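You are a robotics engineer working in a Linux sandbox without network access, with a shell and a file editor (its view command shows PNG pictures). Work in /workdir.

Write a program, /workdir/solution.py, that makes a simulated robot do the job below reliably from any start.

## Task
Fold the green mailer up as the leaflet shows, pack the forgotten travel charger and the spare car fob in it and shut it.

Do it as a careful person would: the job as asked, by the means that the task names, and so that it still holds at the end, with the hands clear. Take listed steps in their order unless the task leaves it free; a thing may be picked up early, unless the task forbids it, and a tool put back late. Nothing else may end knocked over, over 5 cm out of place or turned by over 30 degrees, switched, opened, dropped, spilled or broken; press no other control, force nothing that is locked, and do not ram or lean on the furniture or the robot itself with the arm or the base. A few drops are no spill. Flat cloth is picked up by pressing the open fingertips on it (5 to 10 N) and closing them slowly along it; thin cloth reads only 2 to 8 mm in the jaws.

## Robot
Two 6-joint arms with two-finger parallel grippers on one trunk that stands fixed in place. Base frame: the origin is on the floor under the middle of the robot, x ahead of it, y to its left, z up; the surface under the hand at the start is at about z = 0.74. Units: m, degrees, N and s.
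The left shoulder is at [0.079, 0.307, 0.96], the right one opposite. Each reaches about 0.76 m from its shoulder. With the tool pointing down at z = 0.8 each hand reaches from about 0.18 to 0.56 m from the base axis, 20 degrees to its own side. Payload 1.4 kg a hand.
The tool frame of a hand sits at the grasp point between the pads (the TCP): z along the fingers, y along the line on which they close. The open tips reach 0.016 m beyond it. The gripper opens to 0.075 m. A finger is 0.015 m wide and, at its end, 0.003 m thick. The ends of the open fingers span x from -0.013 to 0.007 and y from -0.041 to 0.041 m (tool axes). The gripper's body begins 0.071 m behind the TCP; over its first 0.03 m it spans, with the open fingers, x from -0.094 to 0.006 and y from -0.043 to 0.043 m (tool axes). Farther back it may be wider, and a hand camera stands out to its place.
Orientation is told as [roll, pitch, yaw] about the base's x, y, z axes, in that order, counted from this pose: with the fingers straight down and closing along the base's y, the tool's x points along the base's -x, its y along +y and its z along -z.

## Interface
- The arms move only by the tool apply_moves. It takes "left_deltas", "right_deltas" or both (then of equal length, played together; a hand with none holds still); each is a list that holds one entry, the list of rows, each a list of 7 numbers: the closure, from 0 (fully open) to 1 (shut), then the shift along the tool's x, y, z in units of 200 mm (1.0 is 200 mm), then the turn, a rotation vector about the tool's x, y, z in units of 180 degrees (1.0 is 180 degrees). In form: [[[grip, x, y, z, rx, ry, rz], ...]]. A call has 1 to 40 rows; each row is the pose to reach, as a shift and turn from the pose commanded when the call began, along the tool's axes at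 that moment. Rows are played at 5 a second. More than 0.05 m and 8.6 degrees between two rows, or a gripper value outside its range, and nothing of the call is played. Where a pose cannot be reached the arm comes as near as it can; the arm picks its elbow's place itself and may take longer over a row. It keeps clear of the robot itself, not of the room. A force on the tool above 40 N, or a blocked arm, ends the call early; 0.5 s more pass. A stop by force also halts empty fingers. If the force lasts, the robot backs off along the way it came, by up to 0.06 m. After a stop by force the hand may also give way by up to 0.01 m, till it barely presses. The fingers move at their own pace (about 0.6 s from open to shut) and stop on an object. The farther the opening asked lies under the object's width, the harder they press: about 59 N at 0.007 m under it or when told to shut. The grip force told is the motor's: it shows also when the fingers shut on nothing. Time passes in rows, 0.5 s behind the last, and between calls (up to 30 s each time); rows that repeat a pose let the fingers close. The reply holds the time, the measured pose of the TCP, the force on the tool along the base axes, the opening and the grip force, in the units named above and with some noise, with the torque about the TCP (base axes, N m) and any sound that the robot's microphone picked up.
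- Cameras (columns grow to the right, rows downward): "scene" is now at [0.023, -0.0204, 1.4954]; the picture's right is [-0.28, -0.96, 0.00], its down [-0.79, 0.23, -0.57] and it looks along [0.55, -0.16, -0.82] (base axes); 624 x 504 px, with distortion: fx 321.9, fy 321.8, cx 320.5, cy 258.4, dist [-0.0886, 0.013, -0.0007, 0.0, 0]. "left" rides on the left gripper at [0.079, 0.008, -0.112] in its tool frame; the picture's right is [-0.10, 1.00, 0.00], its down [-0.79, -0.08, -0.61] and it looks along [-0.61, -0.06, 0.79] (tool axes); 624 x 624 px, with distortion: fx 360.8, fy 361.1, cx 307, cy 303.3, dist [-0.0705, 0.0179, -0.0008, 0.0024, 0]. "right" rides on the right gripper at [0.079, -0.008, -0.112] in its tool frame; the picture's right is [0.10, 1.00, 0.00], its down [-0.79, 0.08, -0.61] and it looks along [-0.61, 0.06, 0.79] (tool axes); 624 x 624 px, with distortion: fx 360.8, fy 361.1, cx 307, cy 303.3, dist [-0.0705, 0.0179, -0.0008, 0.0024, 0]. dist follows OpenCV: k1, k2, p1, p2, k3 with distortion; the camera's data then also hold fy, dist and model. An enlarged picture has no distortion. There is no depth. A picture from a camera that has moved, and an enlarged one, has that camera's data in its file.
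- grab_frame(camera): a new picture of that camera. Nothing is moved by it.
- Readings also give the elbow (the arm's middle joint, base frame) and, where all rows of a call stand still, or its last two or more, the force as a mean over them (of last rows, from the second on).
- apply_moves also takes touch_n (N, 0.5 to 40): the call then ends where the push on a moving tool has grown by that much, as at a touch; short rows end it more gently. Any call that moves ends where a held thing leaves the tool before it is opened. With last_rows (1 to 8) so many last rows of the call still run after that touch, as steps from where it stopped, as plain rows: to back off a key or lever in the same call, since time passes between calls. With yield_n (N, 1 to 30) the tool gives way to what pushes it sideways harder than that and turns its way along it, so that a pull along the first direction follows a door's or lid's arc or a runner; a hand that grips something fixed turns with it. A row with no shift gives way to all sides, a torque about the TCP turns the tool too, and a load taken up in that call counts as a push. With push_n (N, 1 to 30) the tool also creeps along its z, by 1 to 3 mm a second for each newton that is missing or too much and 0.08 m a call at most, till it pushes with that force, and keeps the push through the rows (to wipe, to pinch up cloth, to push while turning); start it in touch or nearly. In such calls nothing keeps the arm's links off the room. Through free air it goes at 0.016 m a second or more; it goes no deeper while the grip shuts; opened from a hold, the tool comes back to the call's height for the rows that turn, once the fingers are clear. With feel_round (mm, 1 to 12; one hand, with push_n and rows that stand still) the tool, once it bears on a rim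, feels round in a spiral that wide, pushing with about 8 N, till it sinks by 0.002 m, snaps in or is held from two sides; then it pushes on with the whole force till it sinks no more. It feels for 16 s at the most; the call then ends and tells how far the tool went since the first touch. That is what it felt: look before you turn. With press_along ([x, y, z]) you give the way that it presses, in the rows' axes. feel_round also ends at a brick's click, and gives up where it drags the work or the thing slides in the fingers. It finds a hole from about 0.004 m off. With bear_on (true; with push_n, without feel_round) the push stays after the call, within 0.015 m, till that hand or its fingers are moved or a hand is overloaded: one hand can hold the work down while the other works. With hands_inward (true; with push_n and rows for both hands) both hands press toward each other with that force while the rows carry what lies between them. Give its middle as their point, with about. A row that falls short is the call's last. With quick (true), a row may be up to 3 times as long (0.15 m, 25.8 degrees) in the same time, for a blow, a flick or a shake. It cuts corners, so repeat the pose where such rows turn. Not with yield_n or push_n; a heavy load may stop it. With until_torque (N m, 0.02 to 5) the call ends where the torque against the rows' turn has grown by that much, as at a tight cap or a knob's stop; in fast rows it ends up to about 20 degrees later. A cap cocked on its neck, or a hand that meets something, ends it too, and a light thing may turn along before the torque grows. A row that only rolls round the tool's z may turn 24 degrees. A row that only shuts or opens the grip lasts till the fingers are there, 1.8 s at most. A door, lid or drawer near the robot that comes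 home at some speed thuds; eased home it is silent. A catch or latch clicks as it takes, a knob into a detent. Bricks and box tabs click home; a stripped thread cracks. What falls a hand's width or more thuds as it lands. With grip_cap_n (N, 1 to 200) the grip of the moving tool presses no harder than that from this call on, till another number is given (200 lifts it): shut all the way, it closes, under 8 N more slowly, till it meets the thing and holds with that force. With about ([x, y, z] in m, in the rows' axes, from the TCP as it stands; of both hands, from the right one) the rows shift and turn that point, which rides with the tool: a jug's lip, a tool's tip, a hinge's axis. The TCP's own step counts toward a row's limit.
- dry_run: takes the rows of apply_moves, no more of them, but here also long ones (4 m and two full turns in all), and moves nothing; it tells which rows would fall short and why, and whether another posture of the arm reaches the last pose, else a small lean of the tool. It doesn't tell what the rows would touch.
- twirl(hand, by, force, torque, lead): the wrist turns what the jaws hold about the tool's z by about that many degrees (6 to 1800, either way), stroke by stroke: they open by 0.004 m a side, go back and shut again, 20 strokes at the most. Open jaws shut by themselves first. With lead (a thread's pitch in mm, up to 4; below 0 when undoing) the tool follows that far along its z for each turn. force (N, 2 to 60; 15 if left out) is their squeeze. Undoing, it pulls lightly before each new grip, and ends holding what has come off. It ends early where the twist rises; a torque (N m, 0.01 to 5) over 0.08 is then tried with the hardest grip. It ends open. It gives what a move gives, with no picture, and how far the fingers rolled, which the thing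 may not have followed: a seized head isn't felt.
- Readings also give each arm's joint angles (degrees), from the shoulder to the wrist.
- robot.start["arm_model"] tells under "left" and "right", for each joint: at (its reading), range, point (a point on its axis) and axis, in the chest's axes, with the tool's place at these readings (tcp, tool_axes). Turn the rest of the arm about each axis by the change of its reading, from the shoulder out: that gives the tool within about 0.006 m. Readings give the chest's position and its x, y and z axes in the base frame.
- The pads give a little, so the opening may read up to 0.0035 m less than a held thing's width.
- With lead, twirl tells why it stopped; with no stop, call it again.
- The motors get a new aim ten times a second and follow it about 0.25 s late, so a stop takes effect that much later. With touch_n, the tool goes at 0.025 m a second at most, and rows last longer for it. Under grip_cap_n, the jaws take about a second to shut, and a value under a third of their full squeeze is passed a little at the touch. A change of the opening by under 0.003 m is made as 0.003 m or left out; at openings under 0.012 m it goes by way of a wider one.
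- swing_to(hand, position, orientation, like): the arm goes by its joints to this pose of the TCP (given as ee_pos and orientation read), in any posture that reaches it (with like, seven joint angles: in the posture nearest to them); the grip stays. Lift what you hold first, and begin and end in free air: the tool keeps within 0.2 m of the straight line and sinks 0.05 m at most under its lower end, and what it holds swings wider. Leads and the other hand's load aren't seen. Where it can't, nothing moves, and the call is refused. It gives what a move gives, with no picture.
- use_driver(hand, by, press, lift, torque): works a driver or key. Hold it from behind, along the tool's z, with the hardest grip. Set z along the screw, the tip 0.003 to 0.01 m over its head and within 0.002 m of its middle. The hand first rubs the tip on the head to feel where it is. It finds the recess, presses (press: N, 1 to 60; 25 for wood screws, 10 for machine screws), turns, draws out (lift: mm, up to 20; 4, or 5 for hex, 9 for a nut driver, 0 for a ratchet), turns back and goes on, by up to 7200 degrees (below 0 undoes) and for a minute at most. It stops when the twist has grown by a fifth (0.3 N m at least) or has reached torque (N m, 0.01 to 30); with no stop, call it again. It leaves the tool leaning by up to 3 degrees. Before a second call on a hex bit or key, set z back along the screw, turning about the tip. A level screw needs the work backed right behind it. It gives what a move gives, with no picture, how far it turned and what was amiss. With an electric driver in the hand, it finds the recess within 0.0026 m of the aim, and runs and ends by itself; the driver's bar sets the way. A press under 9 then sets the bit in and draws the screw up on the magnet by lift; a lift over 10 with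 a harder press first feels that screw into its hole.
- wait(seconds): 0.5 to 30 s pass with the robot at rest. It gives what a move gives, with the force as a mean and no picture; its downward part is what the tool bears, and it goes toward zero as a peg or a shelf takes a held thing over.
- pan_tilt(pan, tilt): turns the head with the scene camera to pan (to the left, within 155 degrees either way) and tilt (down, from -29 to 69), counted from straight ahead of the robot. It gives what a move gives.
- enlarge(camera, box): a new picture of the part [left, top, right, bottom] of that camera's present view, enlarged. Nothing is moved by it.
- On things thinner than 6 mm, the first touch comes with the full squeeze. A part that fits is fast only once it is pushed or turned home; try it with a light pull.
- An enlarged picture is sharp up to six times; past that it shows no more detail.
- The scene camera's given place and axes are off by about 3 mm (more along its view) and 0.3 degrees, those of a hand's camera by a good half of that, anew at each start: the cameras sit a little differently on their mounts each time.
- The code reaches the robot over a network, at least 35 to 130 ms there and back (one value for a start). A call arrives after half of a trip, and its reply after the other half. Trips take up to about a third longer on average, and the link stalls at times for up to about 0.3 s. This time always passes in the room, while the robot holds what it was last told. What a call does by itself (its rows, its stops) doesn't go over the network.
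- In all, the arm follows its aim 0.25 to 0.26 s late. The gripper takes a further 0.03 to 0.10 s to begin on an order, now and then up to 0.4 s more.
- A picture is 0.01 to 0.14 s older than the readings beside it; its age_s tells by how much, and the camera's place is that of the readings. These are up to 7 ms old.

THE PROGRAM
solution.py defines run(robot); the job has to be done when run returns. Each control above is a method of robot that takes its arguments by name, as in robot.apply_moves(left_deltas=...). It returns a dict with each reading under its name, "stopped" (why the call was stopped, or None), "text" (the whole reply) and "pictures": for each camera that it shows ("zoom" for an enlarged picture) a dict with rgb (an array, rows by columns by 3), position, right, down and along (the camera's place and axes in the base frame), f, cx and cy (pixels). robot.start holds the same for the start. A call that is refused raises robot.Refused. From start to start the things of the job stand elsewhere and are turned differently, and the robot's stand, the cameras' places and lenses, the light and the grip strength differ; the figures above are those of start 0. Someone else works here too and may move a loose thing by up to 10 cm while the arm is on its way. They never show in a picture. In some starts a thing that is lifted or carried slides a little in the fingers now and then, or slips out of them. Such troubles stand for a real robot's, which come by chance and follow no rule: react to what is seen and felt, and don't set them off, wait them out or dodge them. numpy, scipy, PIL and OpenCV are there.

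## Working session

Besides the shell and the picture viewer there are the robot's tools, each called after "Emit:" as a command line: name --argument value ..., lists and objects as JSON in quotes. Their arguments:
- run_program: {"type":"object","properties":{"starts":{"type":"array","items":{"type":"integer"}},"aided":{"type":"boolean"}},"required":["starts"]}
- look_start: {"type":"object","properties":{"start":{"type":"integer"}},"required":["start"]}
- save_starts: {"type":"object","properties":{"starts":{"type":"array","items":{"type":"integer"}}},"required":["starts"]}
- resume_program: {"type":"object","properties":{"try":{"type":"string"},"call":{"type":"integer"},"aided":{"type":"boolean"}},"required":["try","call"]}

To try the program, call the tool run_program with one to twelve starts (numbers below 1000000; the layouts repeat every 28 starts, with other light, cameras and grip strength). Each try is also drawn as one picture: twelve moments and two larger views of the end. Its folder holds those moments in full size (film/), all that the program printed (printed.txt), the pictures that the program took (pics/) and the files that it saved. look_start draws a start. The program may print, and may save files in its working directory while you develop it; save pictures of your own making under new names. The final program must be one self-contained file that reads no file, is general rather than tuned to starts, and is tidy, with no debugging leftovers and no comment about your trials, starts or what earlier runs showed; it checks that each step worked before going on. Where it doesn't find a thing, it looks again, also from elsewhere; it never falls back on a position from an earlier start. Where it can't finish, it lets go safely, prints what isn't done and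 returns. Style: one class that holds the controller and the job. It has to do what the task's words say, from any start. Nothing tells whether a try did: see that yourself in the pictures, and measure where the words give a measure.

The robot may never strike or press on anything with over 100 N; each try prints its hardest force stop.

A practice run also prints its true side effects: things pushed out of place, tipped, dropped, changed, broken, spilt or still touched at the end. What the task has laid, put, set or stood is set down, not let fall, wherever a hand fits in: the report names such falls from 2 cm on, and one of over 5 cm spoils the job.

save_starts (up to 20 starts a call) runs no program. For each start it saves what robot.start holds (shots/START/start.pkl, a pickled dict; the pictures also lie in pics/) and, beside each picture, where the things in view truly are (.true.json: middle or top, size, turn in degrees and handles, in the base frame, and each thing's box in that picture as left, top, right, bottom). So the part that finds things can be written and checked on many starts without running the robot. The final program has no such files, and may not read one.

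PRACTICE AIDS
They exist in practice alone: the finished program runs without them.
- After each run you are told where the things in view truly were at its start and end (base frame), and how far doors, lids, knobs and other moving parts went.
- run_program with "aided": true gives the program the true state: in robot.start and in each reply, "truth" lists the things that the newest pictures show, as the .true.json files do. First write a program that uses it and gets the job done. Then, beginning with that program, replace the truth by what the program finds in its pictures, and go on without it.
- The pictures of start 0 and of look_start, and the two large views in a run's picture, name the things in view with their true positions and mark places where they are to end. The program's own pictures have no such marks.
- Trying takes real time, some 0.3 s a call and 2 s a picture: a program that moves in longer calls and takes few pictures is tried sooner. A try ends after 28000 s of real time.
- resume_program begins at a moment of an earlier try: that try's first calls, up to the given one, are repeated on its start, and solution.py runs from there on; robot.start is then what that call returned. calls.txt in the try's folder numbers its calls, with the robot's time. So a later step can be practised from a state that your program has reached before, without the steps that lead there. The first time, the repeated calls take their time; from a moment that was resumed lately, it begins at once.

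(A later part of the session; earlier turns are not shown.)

```bash
cd /workdir; cat src/e_fold.py
```

```text
    # ------------------------------------------------------------------ the flat mailer

    def drag(self):
        """One stroke of two pressing fingertips that takes the flat mailer toward its goal."""
        mailer, turn = self.mailer, wrap(self.goal["yaw"] - self.mailer["yaw"])
        forward_reach = max(np.vstack(self.outlines(dict(mailer, x=0, yaw=yaw)))[:, 0].max()
                            for yaw in mailer["yaw"] + np.linspace(0, np.clip(turn, -45, 45), 5))
        start = vec(mailer["x"], mailer["y"], 0) + 12 * heading(mailer["yaw"] + 90)
        end = vec(min(self.goal["x"], self.back_limit - 15 - forward_reach), self.goal["y"], 0)
        shift = end + 12 * heading(self.goal["yaw"] + 90) - start
        slack = 25 / max(np.linalg.norm(shift) + 1.8 * abs(turn), 10)  # the fingers travel a little in vain
        stroke_turn, stroke_shift = (1.45 + slack) * turn, (1.05 + slack) * shift
        gain = min(1, 62 / (abs(stroke_turn) + 1e-6), 120 / (np.linalg.norm(stroke_shift) + 1e-6))
        frames = [dict(zip("xy", start + share * gain * stroke_shift), yaw=(share - 0.5) * gain * stroke_turn - 90)
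                  for share in np.linspace(0, 1, 5)]
        strokes = {}
        for hand in HANDS:
            points = [self.placed(hand, Way(vec(104, 0, CARD), np.eye(3)), frame).at for frame in frames]
            for tilt, toward in ((20, 0), *((tilt, bearing(SHOULDER - points[2])) for tilt in (20, 33, 46))):
                strokes[hand] = [Way(point, tool(-90, 0, tilt, toward), force=3.5 * unit(point - last) - 7 * UP)
                                 for point, last in zip(points, points[:1] + points)]
                if min(self.plan(hand, way)[1] for way in strokes[hand] + [shifted(strokes[hand][0], 0, 0, 50)]) > 6:
                    break
        self.move({hand: [shifted(stroke[0], 0, 0, 50)] for hand, stroke in strokes.items()}, 230, AHEAD)
        self.move({hand: [shifted(stroke[0], 0, 0, 9), *stroke, stroke[-1]._replace(force=-3.5 * UP),
                          shifted(stroke[-1], 0, 0, 20)] for hand, stroke in strokes.items()}, 65, AHEAD)
        self.move({hand: [shifted(stroke[-1], 80, 0, 80)] for hand, stroke in strokes.items()}, 230, AHEAD)
        self.mailer = dict(mailer, x=mailer["x"] + gain * shift[0], y=mailer["y"] + gain * shift[1],
                           yaw=mailer["yaw"] + 0.8 * gain * turn)
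        self.relocate()

    def pry(self, hand, edge, roll):
        """Kinks up a flat flap that ends at u = edge: one finger pins the card behind the crease, the
        other grips the edge, and the hand rolls."""
        def edge_finger(u, z, force=(0, 0, 0), tilt=10):
            return Way(vec(u, 0, z), tool(-90, 0, tilt), OPEN, (0, -OPEN / 2, TIP), force)

        def pinning_finger(tilt, gap, width, force):
            return Way(vec(edge - 76.5, 0, CARD), tool(-90, 0, tilt), gap, (0, width / 2 + 1.5, TIP), force)

        landing = edge_finger(edge + 8, 0, -2 * UP)
        self.move({hand: [edge_finger(edge + 8, 30)]}, 230)
        self.move({hand: [edge_finger(edge + 8, 6), landing]}, 60)
        self.feel_table(hand, landing)
        self.move({hand: [edge_finger(edge + 8, 0, -0.8 * UP), edge_finger(edge - 1, 0, -0.8 * UP - U)]}, 50)
        edge = self.where(hand, landing.point).at[0]
        press = -27 * UP - 1.2 * U
        self.move({hand: [edge_finger(edge, 0, -1.5 * UP - 1.2 * U, 4.2), pinning_finger(4.2, OPEN, OPEN, press)]}, 80)
        self.move({hand: [pinning_finger(4.2, 0, OPEN, press)]}, squeeze=LIGHT_GRIP)
        gripped = width = self.width(hand)
        if gripped > 55:
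            edge += 74 - gripped
            self.move({hand: [pinning_finger(-roll * 74 / gripped, 0, gripped - 2, -27 * UP)]}, 60, squeeze=LIGHT_GRIP)
            width = self.width(hand)
        tilt = -13 if gripped > 55 else 4
        self.move({hand: [pinning_finger(tilt - 1, 0, width, -27 * UP), pinning_finger(tilt, OPEN, width, -13 * UP),
                          shifted(pinning_finger(tilt, OPEN, OPEN, 0), 4, 0, 20)]}, 60, squeeze=LIGHT_GRIP)
        self.stand_by(hand, camera=-90)

    def wedge(self, hand, edge, v=0):
        """Slides the shut fingers under a kinked-up flap that ends at u = edge."""
        landing = Way(vec(edge + 14, v, 2.5), tool(-90, 0, 55), force=-1.5 * UP)
        self.move({hand: [shifted(landing, 0, 0, 45)]}, 230)
        self.move({hand: [shifted(landing, 0, 0, 7.5), landing]}, 60)
        self.feel_table(hand, landing)
        self.move({hand: [shifted(landing, 0, 0, 2.5), shifted(landing, -29, 0, 2.5)]}, 60)

    def pin_base(self, hand, way, force):
        self.move({hand: [shifted(way, 0, 0, 40)]}, 200)
        self.move({hand: [shifted(way, 0, 0, 9), way, way._replace(force=-force * UP)]}, 80)

    @staticmethod
    def behind_wall(angles, distance, tilt, force=0.0, v=0):
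        """Shut fingers that push on a wall of the mailer that lies sideways, or on the lid beyond it."""
        at, inward = along_chain(U, HALF_DEPTH, (WALL, LID), angles, distance)
        return Way(at + v * V, tool(-90, 0, tilt), force=force * inward)

    def overbend_wall(self, hand, tilts, distance, v=0):
        """Pushes a wall far past upright and keeps it there, so that it springs back to about upright."""
        def pushes(angles, effort):
            return [self.behind_wall([angle], distance, np.interp(angle, list(tilts), list(tilts.values())),
                                     effort * np.interp(angle, (15, 50, 70, 147), (0.3, 1.5, 2.5, 5.7)), v)
                    for angle in angles]

        self.move({hand: pushes(tilts, 1)}, 80)
        self.wait(9)
        self.move({hand: pushes((125, 100, 75, 55), 0)}, 100)

    def raise_back_wall(self):
        """Lifts the lid till the fingers fit behind the back wall, and folds that."""
        hand, holder = self.lid_hand, OTHER[self.lid_hand]
        pin = Way(vec(30, 0, CARD), tool(-90, 0, 53))

        def free(u, z, tilt, lean=0):
            return Way(vec(u, 0, z), tool(-90, lean, tilt))

        self.pin_base(holder, pin, 15)
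        if self.mailer["back"] < 28:
            self.wedge(hand, HALF_DEPTH + WALL + LID + TUCK)
            self.move({hand: [self.behind_wall((3, 3, 14), 222, 62, 0.3), self.behind_wall((10, 9, 15), 212, 72, 0.4),
                              free(222, 74, 80, 8), free(190, 78, 80, 4)]}, 100)
            self.move({hand: [self.behind_wall((40, 20), 156, 78, 0.6), self.behind_wall((60, 25), 162, 74, 0.8),
                              self.behind_wall((80, 30), 168, 70, 1)]}, 120)
            approach = [self.behind_wall((55, 20), 160, 72), self.behind_wall((32, 6), 150, 78)]
        else:
            approach = [free(310, 60, 70)]
        self.move({hand: approach + [free(150, 50, 77), free(108, 19, 71)]}, 120)
        self.overbend_wall(hand, {35: 72, 50: 74, 70: 70, 90: 60, 110: 54, 125: 49, 147: 45}, 52)
        self.move({hand: [free(170, 60, 65), free(240, 90, 55)],
                   holder: [shifted(pin, 0, 0, 27), shifted(pin, 30, 0, 60)]}, 200)
        self.stand_by(camera=-90)

    @staticmethod
    def over_lid():
        """The way by which the hand on the lid's side gets over the standing lid to the base."""
        return [Way(vec(200, -20, 210), tool(-90, 20, 25)), Way(vec(170, -30, 268), tool(-90, 35, 10)),
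                Way(vec(10, -30, 268), tool(-90, 35)), Way(vec(10, -20, 150), tool(-90, 40))]

    def raise_front_wall(self):
        hand, holder = OTHER[self.lid_hand], self.lid_hand
        pin = Way(vec(15, -20, 7), tool(-90, 40))
        self.move({holder: self.over_lid()}, 230)
        self.pin_base(holder, pin, 13)
        self.wedge(hand, HALF_DEPTH + WALL, -25)
        self.overbend_wall(hand, {15: 58, 30: 62, 50: 62, 70: 60, 90: 56, 110: 54, 125: 52, 147: 50}, 54, -25)
        self.move({hand: [Way(vec(160, -20, 80), tool(-90, 0, 45))], holder: [shifted(pin, -5, 0, 35)]}, 150)
        self.move({holder: self.over_lid()[::-1]}, 230)
        self.stand_by(camera=-90)

    def turn_round(self):
        """Takes the mailer by its front wall and turns it to face the robot."""
        self.release()
        if abs(wrap(self.mailer["yaw"] + 90)) > 45:
            self.move({self.lid_hand: self.over_lid()[:3]}, 230)
        self.hold(self.lid_hand, "front wall")

    # ------------------------------------------------------------------ holding the mailer

    def pinch(self, hand, way, frame=None):
        self.move({hand: [way._replace(gap=0)] * 4}, frame=frame)
        if not 0.8 < self.width(hand) < 14:
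            raise RuntimeError(f"the {hand} hand missed its hold on the mailer")
        return way._replace(gap=0)

    def pinch_front_wall(self, hand):
        """Pinches the front wall, leaning out a little so that its ears swing clear of the side walls."""
        def at(slope):
            return turned(FRONT_WALL, spin(U, 90 - slope), (0, -HALF_DEPTH, CARD / 2))._replace(gap=52)

        found = at(self.mailer["front"])._replace(axes=FRONT_WALL.axes)
        self.move({hand: [shifted(found, 0, 0, 110), found]}, 150, self.mailer)
        return self.pinch(hand, at(88 if self.rolled else 86), self.mailer)

    def pinch_lid(self, hand):
        """Pinches the lid's top corner and stands the back wall up by it."""
        found = on_lid(LID_CORNER, self.mailer["back"], self.mailer["lid"])._replace(axes=LID_CORNER.axes, gap=66)
        upright = on_lid(LID_CORNER, 89 if self.rolled else 86, 1)._replace(gap=66)
        self.move({hand: [shifted(backed(upright, 85), 50, -20, 0), backed(found, 80), found, upright]})
        return self.pinch(hand, upright)

    def pinch_double_wall(self, hand, rise=0):
        wall = shifted(DOUBLE_WALL, 0, 0, rise)._replace(gap=34)
        self.move({hand: [shifted(wall, 60, -20, 110), shifted(wall, 0, 0, 75), wall]})
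        return self.pinch(hand, wall)

    def draw_to_goal(self, hand, way):
        """Slides the mailer to its goal by a part that the hand pinches."""
        frames = [self.toward_goal(share) for share in np.linspace(0, 1, 7)]
        self.move({hand: [self.placed(hand, shifted(way, 0, 0, 1), frame) for frame in frames]}, 75, AHEAD)
        self.mailer = frames[-1]

    def hold(self, hand, part):
        """Has a hand pinch a part of the mailer and press it onto the table, at its goal if it has strayed."""
        if self.held and self.held[:2] == (hand, part):
            return
        self.release()
        if part == "lid" and not self.near_goal(25, 8):
            self.hold("left" if self.mailer["y"] > 0 else "right", "front wall")
            self.release()
        way = {"lid": self.pinch_lid, "front wall": self.pinch_front_wall,
               "double wall": self.pinch_double_wall}[part](hand)
        if part != "lid" and not self.near_goal(8, 3):
            self.draw_to_goal(hand, way)
        self.move({hand: [way._replace(force=-6 * UP)] * 2}, 70)
        self.held = Hold(hand, part, self.where(hand)._replace(force=-6 * UP), self.site())
        self.look()

    def let_go(self, hand, part, squeeze=FULL_GRIP):
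        """Takes the load off a hand that pinches the mailer, opens it and draws it back."""
        here = self.where(hand)._replace(gap=0)
        opened = here._replace(gap=50 if part == "lid" else 34)
        clear = backed(opened, 90) if part == "lid" else shifted(opened, 0, 0, 75)
        self.move({hand: [here, here, opened, opened, opened, clear]}, squeeze=squeeze)
        self.stand_by(hand)

    def release(self):
        if self.held:
            held, self.held = self.held, None
            self.let_go(held.hand, held.part)
            self.look()

    # ------------------------------------------------------------------ ears and side walls

    def overbend_flap(self, hand, hinge, facing, reach, top, effort):
        """Pushes an upright flap round its crease to the angle `top` and keeps it there. `facing` is 1
        for a flap at the back and -1 for one at the front."""
        def push(angle, force=0.0, distance=0.0):
            outward = heading(facing * (90 - angle))
            at = hinge + (reach + angle / 14) * heading(-facing * angle) + (5.5 + distance) * outward
            axes = tool(-90, 0.4 * max(angle - 70, 0), 60) if facing > 0 else tool(0, 47)
            return Way(at, axes, force=-force * outward)

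        ready = push(0, distance=14)
        approach = ((75, 0, 35), (30, 0, 8)) if facing > 0 else ((60, 0, 75), (10, 0, 60))
        path = [Way(vec(270, -15, 175), tool(-90, 10))] * (facing > 0)
        self.move({hand: path + [shifted(ready, *offset) for offset in approach] + [ready]}, 210)
        self.move({hand: [push(angle, effort + angle / 70) for angle in (0, 30, 60, 90, 115, top)]}, 90)
        self.wait(5)
        self.move({hand: [push(115), push(90), push(65), shifted(push(65), 70, 0, 35)]}, 160)
        self.stand_by(hand, camera=-90 if facing > 0 else 0)

    def fold_ear(self, hand, wall, extra):
        self.hold(OTHER[hand], "lid" if wall == "back" else "front wall")
        facing = 1 if wall == "back" else -1
        hinge = vec(93, facing * (HALF_DEPTH + 22 / np.tan(np.radians(self.mailer[wall]))), 22)
        self.overbend_flap(hand, hinge, facing, 30, 146 + 4 * facing + extra, 0)

    @staticmethod
    def behind_side(angles, tilt, lean, gap, force):
        """The inner finger pushing near the end of the side's inner wall, the other one outside."""
        at, inward = along_chain(U, HALF_WIDTH, (WALL, RIM), angles, WALL + RIM + 51)
        axes = tool(-90, lean, tilt)
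        thickness = 3 if inward @ axes[:, 1] > 0 else 0
        return Way(at, axes, gap, (5 if lean else 0, gap / 2 + thickness, TIP), force * inward)

    def roll_side(self, hand):
        """Stands a side up, rolls its inner wall over the ears and strokes it down."""
        holder = OTHER[hand]
        self.hold(holder, "double wall" if holder in self.rolled else "lid")
        _, _, held, frame = self.held
        under = Way(vec(218, 0, 6), tool(-90, 0, 55))
        self.move({holder: [turned(shifted(held, 0, 0, 0), spin(V, 4), HALF_WIDTH * U)]}, 80, frame)
        self.move({hand: [shifted(under, 37, 0, 34)]}, 200)
        self.move({hand: [shifted(under, 34, 0, 1), under]}, 80)
        self.move({holder: [held]}, 80, frame)
        for speed, stage in (
                (100, [((15, 6, 6), 60, 0, 0, 0.3), ((35, 10, 10), 60, 10, 0, 0.5), ((55, 18, 15), 50, 24, 0, 0.7)]),
                (80, [((75, 28, 24), 35, 35, 35, 0.8), ((88, 38, 34), 20, 35, 75, 1)]),
                (60, [((90, 46, 44), 12, 35, 75, 1.1), ((90, 57, 55), 8, 35, 75, 1.3)]),
                (60, [((90, 68, 66), 4, 35, 55, 1.5), ((90, 80, 78), 0, 35, 32, 1.5)])):
            path = [self.behind_side(*entry) for entry in stage]
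            self.move({hand: path}, speed, glide=True)
            if np.linalg.norm(self.where(hand, path[-1].point).at - path[-1].at) > 18:
                raise RuntimeError("the side wall jams")
        self.move({hand: [self.behind_side((90, 90, 90), 0, 35, 9, 0)._replace(gap=0)] * 2})
        if self.width(hand) > 14:
            raise RuntimeError("the side wall does not close")
        angles = {f"{hand} {name}": angle for name, angle in
                  {"front ear": 90, "back ear": 90, "outer": 90, "rim": 82, "inner": 98}.items()}
        self.rolled.add(hand)
        self.fixed.update(angles)
        self.mailer.update(angles, front=88, back=88)
        self.stroke_wall(hand, 9)

    def stroke_wall(self, hand, squeeze):
        """Lets the jaws that pinch a double wall slide down it, which draws the tabs into their slots."""
        here = self.where(hand)
        self.move({hand: [here._replace(force=-6 * UP), shifted(here, 0, 0, -5)._replace(force=-19 * UP)]}, 60,
                  squeeze=squeeze, partly=True)
        self.let_go(hand, "double wall", squeeze)

    def tabs_home(self):
        return self.clicks >= 2 * len(self.rolled)

    def seat_tabs(self, hand, tries):
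        """Presses on a double wall's rim, and strokes the wall again, till its tabs have clicked home."""
        holder = OTHER[hand]
        if tries and not self.tabs_home():
            self.hold(holder, "double wall" if holder in self.rolled else "lid")
            self.pinch_double_wall(hand, 12)
            self.stroke_wall(hand, (13, 6, 10)[tries % 3])
        if not self.tabs_home():
            rim = Way(vec(91, 0, 75), DOUBLE_WALL.axes)
            self.move({hand: [shifted(rim, 60, -20, 60), shifted(rim, 0, 0, 20)]})
            self.move({hand: [rim, *[rim._replace(force=-15 * UP)] * 2, shifted(rim, 0, 0, 25)]}, 70, partly=True)
            self.stand_by(hand)

    # ------------------------------------------------------------------ the lid

    def bend_wing(self, hand, extra):
        self.hold(OTHER[hand], "lid")
        self.overbend_flap(hand, vec(84.8, HALF_DEPTH, 134), 1, 35, 153 + extra, 1.3)

    def kink_tuck(self, hand):
        """Pinches the tuck flap and rolls it forward, as far as the wings allow."""
        flap = Way(vec(55, HALF_DEPTH, 202), tool(0, 65))

        def at(angle, gap=0, force=(0, 0, 0)):
            return on_lid(flap, 90, -angle / 30, angle)._replace(gap=gap, force=force)

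        self.release()
        start = on_lid(flap, self.mailer["back"], self.mailer["lid"], self.mailer["tuck"])._replace(gap=50)
        self.move({hand: [backed(start, 100), start]}, 180)
        self.pinch(hand, start)
        self.move({hand: [at(angle, 0, V - 6 * UP) for angle in (15, 40, 60, 84)]}, 100)
        self.wait(5)
        self.move({hand: [at(62), at(45), at(45, 30), at(45, 30), backed(at(45, 30), 70)]}, 120)
        self.stand_by(hand)

    @staticmethod
    def on_tuck(lid, tuck, distance, force=0.0, clear=0.0):
        """A fingertip that pushes on the tuck flap's face at a distance from its crease."""
        at, inward = along_chain(V, HALF_DEPTH, (WALL, LID), (90, lid, tuck), WALL + LID + distance)
        axes = tool(0, 40, np.interp(lid + tuck, (70, 160), (0, 30)), -90)
        return Way(at - (4.5 + clear) * inward, axes, force=force * inward)

    @staticmethod
    def on_tuck_edge(lid, tuck, force=0.0, clear=0.0):
        """The fingers' slanted ridge that pushes the tuck flap's free edge toward the lid's hinge."""
        at = along_chain(V, HALF_DEPTH, (WALL, LID), (90, lid, tuck), WALL + LID + TUCK)[0]
        axes = tool(-90, np.interp(tuck, (47, 65, 90, 120), (14, 16, 23, 32)))
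        radius = at - (0, HALF_DEPTH, WALL + CARD / 2)
        push = 100 * np.cross(U, radius) / (radius @ radius) - force * unit(radius)
        return Way(at - clear * axes @ unit(vec(-1, 0, 1)), axes, 0, (-16.3, 0, TIP - 11.3), push * (force > 0))

    @staticmethod
    def backstop(force=0.0, clear=0.0, height=0.0):
        """A fingertip behind the back wall that keeps the box from sliding."""
        return Way(vec(-15, 63.5 + clear, 48 + height), tool(0, 45, 12, 90), force=-force * V)

    def set_backstop(self, hand):
        self.move({hand: [BEHIND_BOX, self.backstop(0, 31, 20), self.backstop(0, 11), self.backstop()]}, 200)

    def clear_backstop(self, hand):
        self.move({hand: [self.backstop(0, 20), self.backstop(0, 31, 40), BEHIND_BOX]}, 200)
        self.stand_by()

    def train_lid(self, hand):
        """Swings the lid down once, so that it stays half shut with the wings inside."""
        start, tuck = self.mailer["lid"], self.mailer["tuck"]
        ready = self.on_tuck(start, tuck, 24, clear=15)
        self.move({hand: [shifted(ready, 110, 0, 40), shifted(ready, 0, 0, 25), ready]}, 200)
        self.move({hand: [self.on_tuck(lid, tuck + lid / 14, 24, lid / 40) for lid in np.linspace(start, 83, 7)]}, 80)
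        self.wait(4)
        clear = self.on_tuck(44, tuck, 24, clear=35)
        self.move({hand: [self.on_tuck(62, tuck + 2, 24), self.on_tuck(44, tuck, 24), clear,
                          shifted(clear, 140, 0, 10)]}, 150)
        self.stand_by(hand)

    def curl_tuck(self, hand):
        """Bends the tuck flap further by its edge, so that a push on its face no longer slips."""
        stop, lid, tuck = OTHER[hand], self.mailer["lid"], self.mailer["tuck"]
        ready = self.on_tuck_edge(lid, tuck, clear=14)
        self.move({hand: [shifted(ready, 150, 0, 40), shifted(ready, 0, 0, 30), ready]}, 200)
        self.set_backstop(stop)
        self.move({hand: [self.on_tuck_edge(lid, tuck + 2, 0.5), self.on_tuck_edge(46, max(tuck + 5, 65), 1.8),
                          self.on_tuck_edge(44, 90, 2.5), self.on_tuck_edge(42, 122, 3.2)],
                   stop: [self.backstop(force) for force in (0, 0.5, 1, 1.8)]}, 60)
        self.wait(5)
        clear = self.on_tuck_edge(46, 66, clear=20)
        self.move({hand: [self.on_tuck_edge(44, 90, 1), self.on_tuck_edge(46, 66), clear, shifted(clear, 0, 0, 25),
                          shifted(clear, 150, 0, 40)], stop: [self.backstop()]}, 100)
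        self.clear_backstop(stop)

    def tuck_in(self, hand):
        """Pushes the tuck flap in over the front wall and the lid down till the flap stays inside."""
        stop, lid, tuck = OTHER[hand], self.mailer["lid"], self.mailer["tuck"] + 3
        ready = self.on_tuck(lid, tuck, 40, clear=35)
        self.move({hand: [shifted(ready, 150, 0, 20), ready, self.on_tuck(lid, tuck, 40, clear=8)]}, 200)
        self.set_backstop(stop)
        pushes = ((lid, tuck, 0, 0), (49, 80, 1.2, 0), (51, 92, 2.2, 0.5), (53, 112, 3.5, 2), (60, 113, 3.5, 2),
                  (67, 111, 3.5, 2))
        self.move({hand: [self.on_tuck(lid, tuck, 40, force) for lid, tuck, force, _ in pushes],
                   stop: [self.backstop(push[3]) for push in pushes]}, 55)
        clear = self.on_tuck(67, 100, 40, clear=15)
        self.move({hand: [self.on_tuck(67, 100, 40, 1), clear, shifted(clear, 0, 0, 65), shifted(clear, 150, 0, 80)],
                   stop: [self.backstop()]}, 100)
        self.clear_backstop(stop)

    def press_lid(self, hand):
        def on_top(lid, force=0.0, clear=0.0):
            at, inward = along_chain(V, HALF_DEPTH, (WALL,), (90, lid), WALL + 88)
            return Way(at - (3.5 + clear) * inward, tool(0, 38), force=force * inward)

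        lid = self.mailer["lid"]
        self.move({hand: [shifted(on_top(lid, clear=40), 110, 0, 10), on_top(lid, clear=25)]}, 200)
        self.move({hand: [on_top(lid), on_top(max(lid, 78), 3), on_top(90, 5), on_top(91, 8)]}, 60)
        self.wait(7)
        self.move({hand: [on_top(90), on_top(90, clear=70)]}, 150)
        self.stand_by(hand)
```

```bash
cd /workdir; cat src/d_track.py src/f_job.py
```

```text
    # ------------------------------------------------------------------ keeping track

    def glances(self):
        """Yields the usual view of the table, and then views with the head and the hands elsewhere."""
        yield self.grab()
        for pan, way in ((0, REST._replace(at=vec(300, 290, 290))), (30, REST), (-30, REST)):
            self.move(dict.fromkeys(HANDS, [way]), 230, AHEAD)
            self.call("pan_tilt", pan=pan, tilt=HEAD_TILT)
            view = self.grab()
            try:
                yield view
            finally:
                self.call("pan_tilt", pan=0, tilt=HEAD_TILT)

    def survey(self):
        """Finds the flat mailer and the free room on the table, and chooses where to fold."""
        self.rest()
        self.call("pan_tilt", pan=0, tilt=HEAD_TILT)
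        self.mailer = next(filter(None, map(self.find_blank, self.glances())), None)
        if self.mailer is None:
            raise RuntimeError("no flat green mailer is to be seen")
        self.overview = self.grab()
        self.look()
        self.read_table(self.overview)
        self.lid_hand = "right" if abs(wrap(self.mailer["yaw"])) > 90 else "left"
        self.goal = {"x": np.clip(self.front_edge + 80, 385, 420), "y": 40 * SIDE[self.lid_hand],
                     "yaw": -90 - 90 * SIDE[self.lid_hand]}

    def relocate(self):
        """Searches the whole picture for a mailer that may have moved far."""
        view = self.grab()
        for span in (130, 40):
            self.mailer = self.scan(view, self.mailer, {
                key: (self.mailer[key] - span * scale, self.mailer[key] + span * scale)
                for key, scale in (("x", 1), ("y", 1), ("yaw", 0.35))})

    def look(self, ranges=None):
        """Brings the mailer's state up to date. `ranges` names the creases that have been worked on."""
        ranges = {name: span for name, span in (ranges or {}).items() if name not in self.fixed}
        for again in (False, True):
            if again:
                self.relocate()
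            corners = np.vstack(self.outlines(self.mailer))
            view = self.enlarge(np.vstack([corners + (35, 35, 20), corners - (35, 35, 0)]))
            loose = [name for name in CREASES if name not in self.fixed]
            state = {**self.mailer, **{name: 0.0 for name in loose if abs(self.mailer[name]) < 5}}
            spread = {"x": 10, "y": 10, "yaw": 3}
            spread.update({name: 2.5 if state[name] == 0 else 6 for name in loose})
            spread.update(dict.fromkeys(ranges, 8))
            state = self.scan(view, state, ranges)
            state = self.refine(view, state, spread)[0]
            state = self.scan(view, state, ranges)
            state, _, support = self.refine(view, state, spread)
            plain = (self.silhouette(view, state) > 0) & ~self.label_pixels(view, state)
            wood_share = cv2.morphologyEx(view["warm"], cv2.MORPH_OPEN, np.ones((7, 7)))[plain].mean()
            if wood_share < 0.08 and sum(support.values()) > 25:
                self.mailer = state
                return
        raise RuntimeError("the mailer does not look as it should")

    def apart(self, frame):
        """How far the mailer is from a frame, and how far it is turned from it."""
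        return (np.hypot(frame["x"] - self.mailer["x"], frame["y"] - self.mailer["y"]),
                abs(wrap(frame["yaw"] - self.mailer["yaw"])))

    def near_goal(self, distance, angle):
        return all(np.less(self.apart(self.goal), (distance, angle)))

    def toward_goal(self, share):
        """The mailer's state a share of the way to its goal."""
        way = {key: self.goal[key] - self.mailer[key] for key in ("x", "y", "yaw")}
        way["yaw"] = wrap(way["yaw"])
        return {**self.mailer, **{key: self.mailer[key] + share * part for key, part in way.items()}}

    def find_item(self, name):
        """Looks for an item on the table: its place as a frame with u along its length."""
        self.rest()
        for view in self.glances():
            for middle in self.item_candidates(view, name)[:4]:
                close = self.enlarge(middle + 70 * np.array([U, V, -U, -V]), view)
                frame, match = self.fit_item(close, name, {"x": middle[0], "y": middle[1], "yaw": 0})
                if match > 0.75:
                    return frame
        raise RuntimeError(f"the {name} is not to be seen")

    # ------------------------------------------------------------------ handling the items

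    def clearance(self):
        """How far each cell of the table is from where the mailer and the hands still have to go."""
        xs, ys = self.cells[..., 0] - self.goal["x"], np.abs(self.cells[..., 1])
        needed = np.hypot(xs, ys) < 130
        if len(self.rolled) < 2:
            needed = (np.hypot(xs, (ys - 20).clip(0)) < 245) | ((np.abs(xs - 30) < 80) & (ys < 410))
        needed = needed.astype(np.uint8)
        for share in np.linspace(0, 1, 9):
            for outline in self.outlines(self.toward_goal(share)):
                cv2.fillPoly(needed, [((outline - self.cells[0, 0])[:, 1::-1] / 4).astype(np.int32)], 1)
        return 4 * cv2.distanceTransform(1 - needed, cv2.DIST_L2, 5)

    @staticmethod
    def hover(way):
        return shifted(backed(way, 30), 0, 0, 75)

    def grasp(self, hand, frame, lean=30, skew=0):
        """The waypoint in an item's frame at which a hand can take it by its long sides, or None."""
        options = []
        for camera in (skew, skew + 180):
            grip = Way(7 * UP, tool(camera, lean), OPEN)
            way = self.placed(hand, grip, frame)
            lens = way.at + way.axes @ (79, 0, -128)
            if lens[1] > 185 and min(self.plan(hand, w)[1] for w in (way, self.hover(way))) > 5:
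                options.append((np.linalg.norm((lens - SHOULDER)[:2]), grip))
        return min(options, key=lambda option: option[0], default=(0, None))[1]

    def take(self, hand, name, frame, grip):
        """Aims at an item with the hand's camera and grips it. Returns the waypoint of the grip."""
        self.move({hand: [self.hover(self.placed(hand, grip, frame))] * 3}, 230, AHEAD)
        frame, match = self.fit_item(self.hand_view(hand), name, frame, 8)
        if match < 0.65:
            raise RuntimeError(f"the {name} is no longer where it was seen")
        way = self.placed(hand, grip, frame)
        self.move({hand: [shifted(backed(way, 20), 0, 0, 20), backed(way, 20), way]}, 100, AHEAD)
        if self.where(hand, frame=AHEAD).at[2] > way.at[2] + 7:
            raise RuntimeError(f"the fingers did not get down beside the {name}")
        way = way._replace(gap=0)
        self.move({hand: [way]}, frame=AHEAD, squeeze=ITEM_GRIP)
        if min(abs(self.width(hand) + 1 - side) for side in ITEMS[name][:2] if side < 60) > 5:
            raise RuntimeError(f"the jaws did not shut on the {name}'s sides")
        self.loads[hand] = way
        return way

    def set_down(self, hand, way, frame):
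        """Lowers the held item till it bears on what is under it, and lets go."""
        self.move({hand: [way._replace(force=-2 * UP)] * 2}, 60, frame, squeeze=ITEM_GRIP)
        way = way._replace(gap=self.width(hand) + 11)
        self.move({hand: [way] * 3 + [shifted(way, 0, -5, 105)]}, 130, frame, squeeze=ITEM_GRIP)
        del self.loads[hand]

    def park(self, name, frame):
        """Carries an item low over the table to the nearest spot that is out of the way and easy to reach."""
        hands = sorted(HANDS, key=lambda hand: SIDE[hand] * (frame["y"] + 60))
        choices = ((hand, lean, skew) for hand in hands for skew in (0, -15, 15, -30, 30, -45, 45)
                   for lean in (30, 45, 10) if self.grasp(hand, frame, lean, skew))
        hand, lean, skew = next(choices, (None, 0, 0))
        if hand is None:
            raise RuntimeError(f"the {name} is out of reach")
        spots = self.cells[::3, ::3][(np.minimum(self.clearance() - 62, self.room - 55) > 0)[::3, ::3]]
        outward = spots[:, :2] - (SHOULDER[1], -SIDE[hand] * SHOULDER[0])
        distance = np.linalg.norm(outward, axis=1)
        cost = np.hypot(spots[:, 0] - frame["x"], spots[:, 1] - frame["y"]) + np.abs(distance - 400).clip(70)
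        cost[(distance > 540) | (distance < 300) | (SIDE[hand] * spots[:, 1] > -150)] = np.inf
        places = ({"x": spots[k, 0], "y": spots[k, 1], "yaw": bearing(outward[k])}
                  for k in np.argsort(cost)[:60] if np.isfinite(cost[k]))
        place = next((place for place in places if self.grasp(hand, place) and self.grasp(hand, place, lean)), None)
        if place is None:
            raise RuntimeError(f"there is no free spot for the {name}")
        source = self.take(hand, name, frame, self.grasp(hand, frame, lean, skew))
        target = self.placed(hand, self.grasp(hand, place, lean), place)._replace(gap=0)
        self.move({hand: [shifted(source, 0, 0, 16), shifted(target, 0, 0, 16)]}, 150, AHEAD, squeeze=ITEM_GRIP)
        self.set_down(hand, target, AHEAD)

    def make_handy(self, name):
        """Sees to it that an item lies out of the way and easy to take. Returns the hand for it and its frame."""
        for _ in range(3):
            frame = self.find_item(name)
            hand = "left" if frame["y"] > 0 else "right"
            cell = (vec(frame["y"], frame["x"]) - self.cells[0, 0, 1::-1]) / 4
            if self.sample(self.clearance(), cell[None], 99)[0] > 45 and self.grasp(hand, frame):
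                return hand, frame
            self.park(name, frame)
        raise RuntimeError(f"the {name} does not stay out of the way")

    def pack(self, name):
        """Sets an item on the box's floor, the charger to the left and the fob to the right."""
        self.release()
        if self.is_packed(name):
            return
        hand, frame = self.make_handy(name)
        source = self.take(hand, name, frame, self.grasp(hand, frame))
        place = Way(vec(31 * SIDE[hand] * (1 if name == "fob" else -1), 4, 10), tool(-90, 30))
        lifted, beside = shifted(source, 0, 0, 16), self.placed(hand, place._replace(at=vec(240, -25, 25)))
        aside = shifted(lifted, max(beside.at[0] - lifted.at[0], 0), 0, 0)
        self.move({hand: [lifted, aside, beside]}, 170, AHEAD, squeeze=ITEM_GRIP)
        self.look()
        self.move({hand: [place._replace(at=vec(160, -12, 25)), place._replace(at=vec(145, -8, 96)),
                          shifted(place, 0, -10, 86), shifted(place, 0, 0, 25)]}, 150, squeeze=ITEM_GRIP)
        self.set_down(hand, place, None)
        self.stand_by(hand)
        self.look()
        if not self.is_packed(name):
            raise RuntimeError(f"the {name} is not to be seen in the box")

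    def is_packed(self, name):
        """Whether the item shows on the box's floor."""
        axes, origin = self.panel_frames(self.mailer)["base"]
        floor = np.array([(u, v, 15) for u in range(-78, 79, 3) for v in range(-22, 50, 3)]) @ axes.T + origin
        view = self.enlarge(floor)
        seen = 9 * self.sample(self.item_pixels(view, name), self.project(view, floor)).sum()
        return seen > 0.35 * ITEMS[name][0] * ITEMS[name][1]

    # ------------------------------------------------------------------ the job

    def steps(self):
        """The job's steps, each as: what it is, the action (given the number of tries so far), the creases
        that it moves with the ranges to search for them, and the test of its result."""
        def at_least(name, angle):
            return lambda: self.mailer[name] > angle

        first, second = self.lid_hand, OTHER[self.lid_hand]
        yield Step("learn where the hands truly are", lambda _: self.calibrate(FIRST_SIGHTS))
        for name in ITEMS:
            yield Step(f"clear the {name} out of the way", lambda _, name=name: self.make_handy(name), tries=6)
        yield Step("turn the flat mailer sideways", lambda _: self.drag(), {}, lambda: self.near_goal(12, 4.5), 10)
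        yield Step("learn where the hands are over it", lambda _: self.calibrate(SECOND_SIGHTS))
        yield Step("kink the front wall", lambda tries: self.pry(second, 116, 23 + 2 * tries),
                   {"front": (0, 30)}, at_least("front", 6.5), 5)
        yield Step("kink the tuck flap", lambda tries: self.pry(first, 296, 25 + 2 * tries),
                   {"tuck": (0, 30)}, at_least("tuck", 6.5), 5)
        yield Step("raise the back wall", lambda _: self.raise_back_wall(), {"back": (0, 100)}, at_least("back", 66))
        yield Step("raise the front wall", lambda _: self.raise_front_wall(),
                   {"front": (0, 100)}, at_least("front", 74))
        self.goal = dict(AHEAD, x=397)
        yield Step("turn the mailer to the front", lambda _: self.turn_round(), {"back": (55, 95)},
                   lambda: self.near_goal(25, 8))
        for hand, wall in ((second, "front"), (first, "front"), (first, "back"), (second, "back")):
            ear = f"{hand} {wall} ear"
            yield Step(f"fold in the {ear}", lambda tries, hand=hand, wall=wall: self.fold_ear(hand, wall, 6 * tries),
                       {ear: (0, 130)}, at_least(ear, 82))
        self.goal = dict(AHEAD, x=388)
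        for hand in (second, first):
            yield Step(f"roll in the {hand} side", lambda _, hand=hand: self.roll_side(hand),
                       {f"{hand} {part}": (0, 100) for part in ("outer", "rim", "inner")},
                       lambda hand=hand: hand in self.rolled)
            yield Step(f"press the {hand} tabs home", lambda tries, hand=hand: self.seat_tabs(hand, tries),
                       {}, self.tabs_home, 4)
        for name in ITEMS:
            yield Step(f"pack the {name}", lambda _, name=name: self.pack(name), tries=5)
        for hand in HANDS:
            yield Step(f"bend the {hand} wing", lambda tries, hand=hand: self.bend_wing(hand, 5 * tries),
                       {f"{hand} wing": (0, 130)}, at_least(f"{hand} wing", 87))
        yield Step("bend the tuck flap", lambda _: self.kink_tuck("left"), {"tuck": (0, 70)}, at_least("tuck", 34))
        self.fixed.update(f"{hand} wing" for hand in HANDS)
        lid = {"lid": (0, 94), "tuck": (30, 110)}
        yield Step("lower the lid", lambda _: self.train_lid("left"), lid, at_least("lid", 38))
        yield Step("curl the tuck flap", lambda _: self.curl_tuck("left"), lid, at_least("tuck", 56))
        yield Step("tuck the flap in", lambda _: self.tuck_in("left"), lid, at_least("lid", 61), 5)
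        yield Step("press the lid shut", lambda _: self.press_lid("left"), lid, at_least("lid", 86))

    def attempt(self, step):
        """Does a step till it is seen to have worked, or as often as it may be tried."""
        for tries in range(step.tries):
            try:
                step.action(tries)
                self.look(step.ranges)
                acted = True
            except RuntimeError as trouble:
                print(f"{step.what}: {trouble}")
                self.withdraw()
                self.look(step.ranges)
                acted = False
            if step.test() if step.test else acted:
                return
        raise RuntimeError("it did not work in several tries")

    def run(self):
        doing = "find the mailer"
        try:
            self.survey()
            for step in self.steps():
                doing = step.what
                self.attempt(step)
            self.rest()
            print("The mailer is folded, packed and shut.")
        except RuntimeError as trouble:
            print(f"Not done: {doing} and all after it ({trouble}).")
            self.withdraw()


def run(robot):
    MailerJob(robot).run()
```

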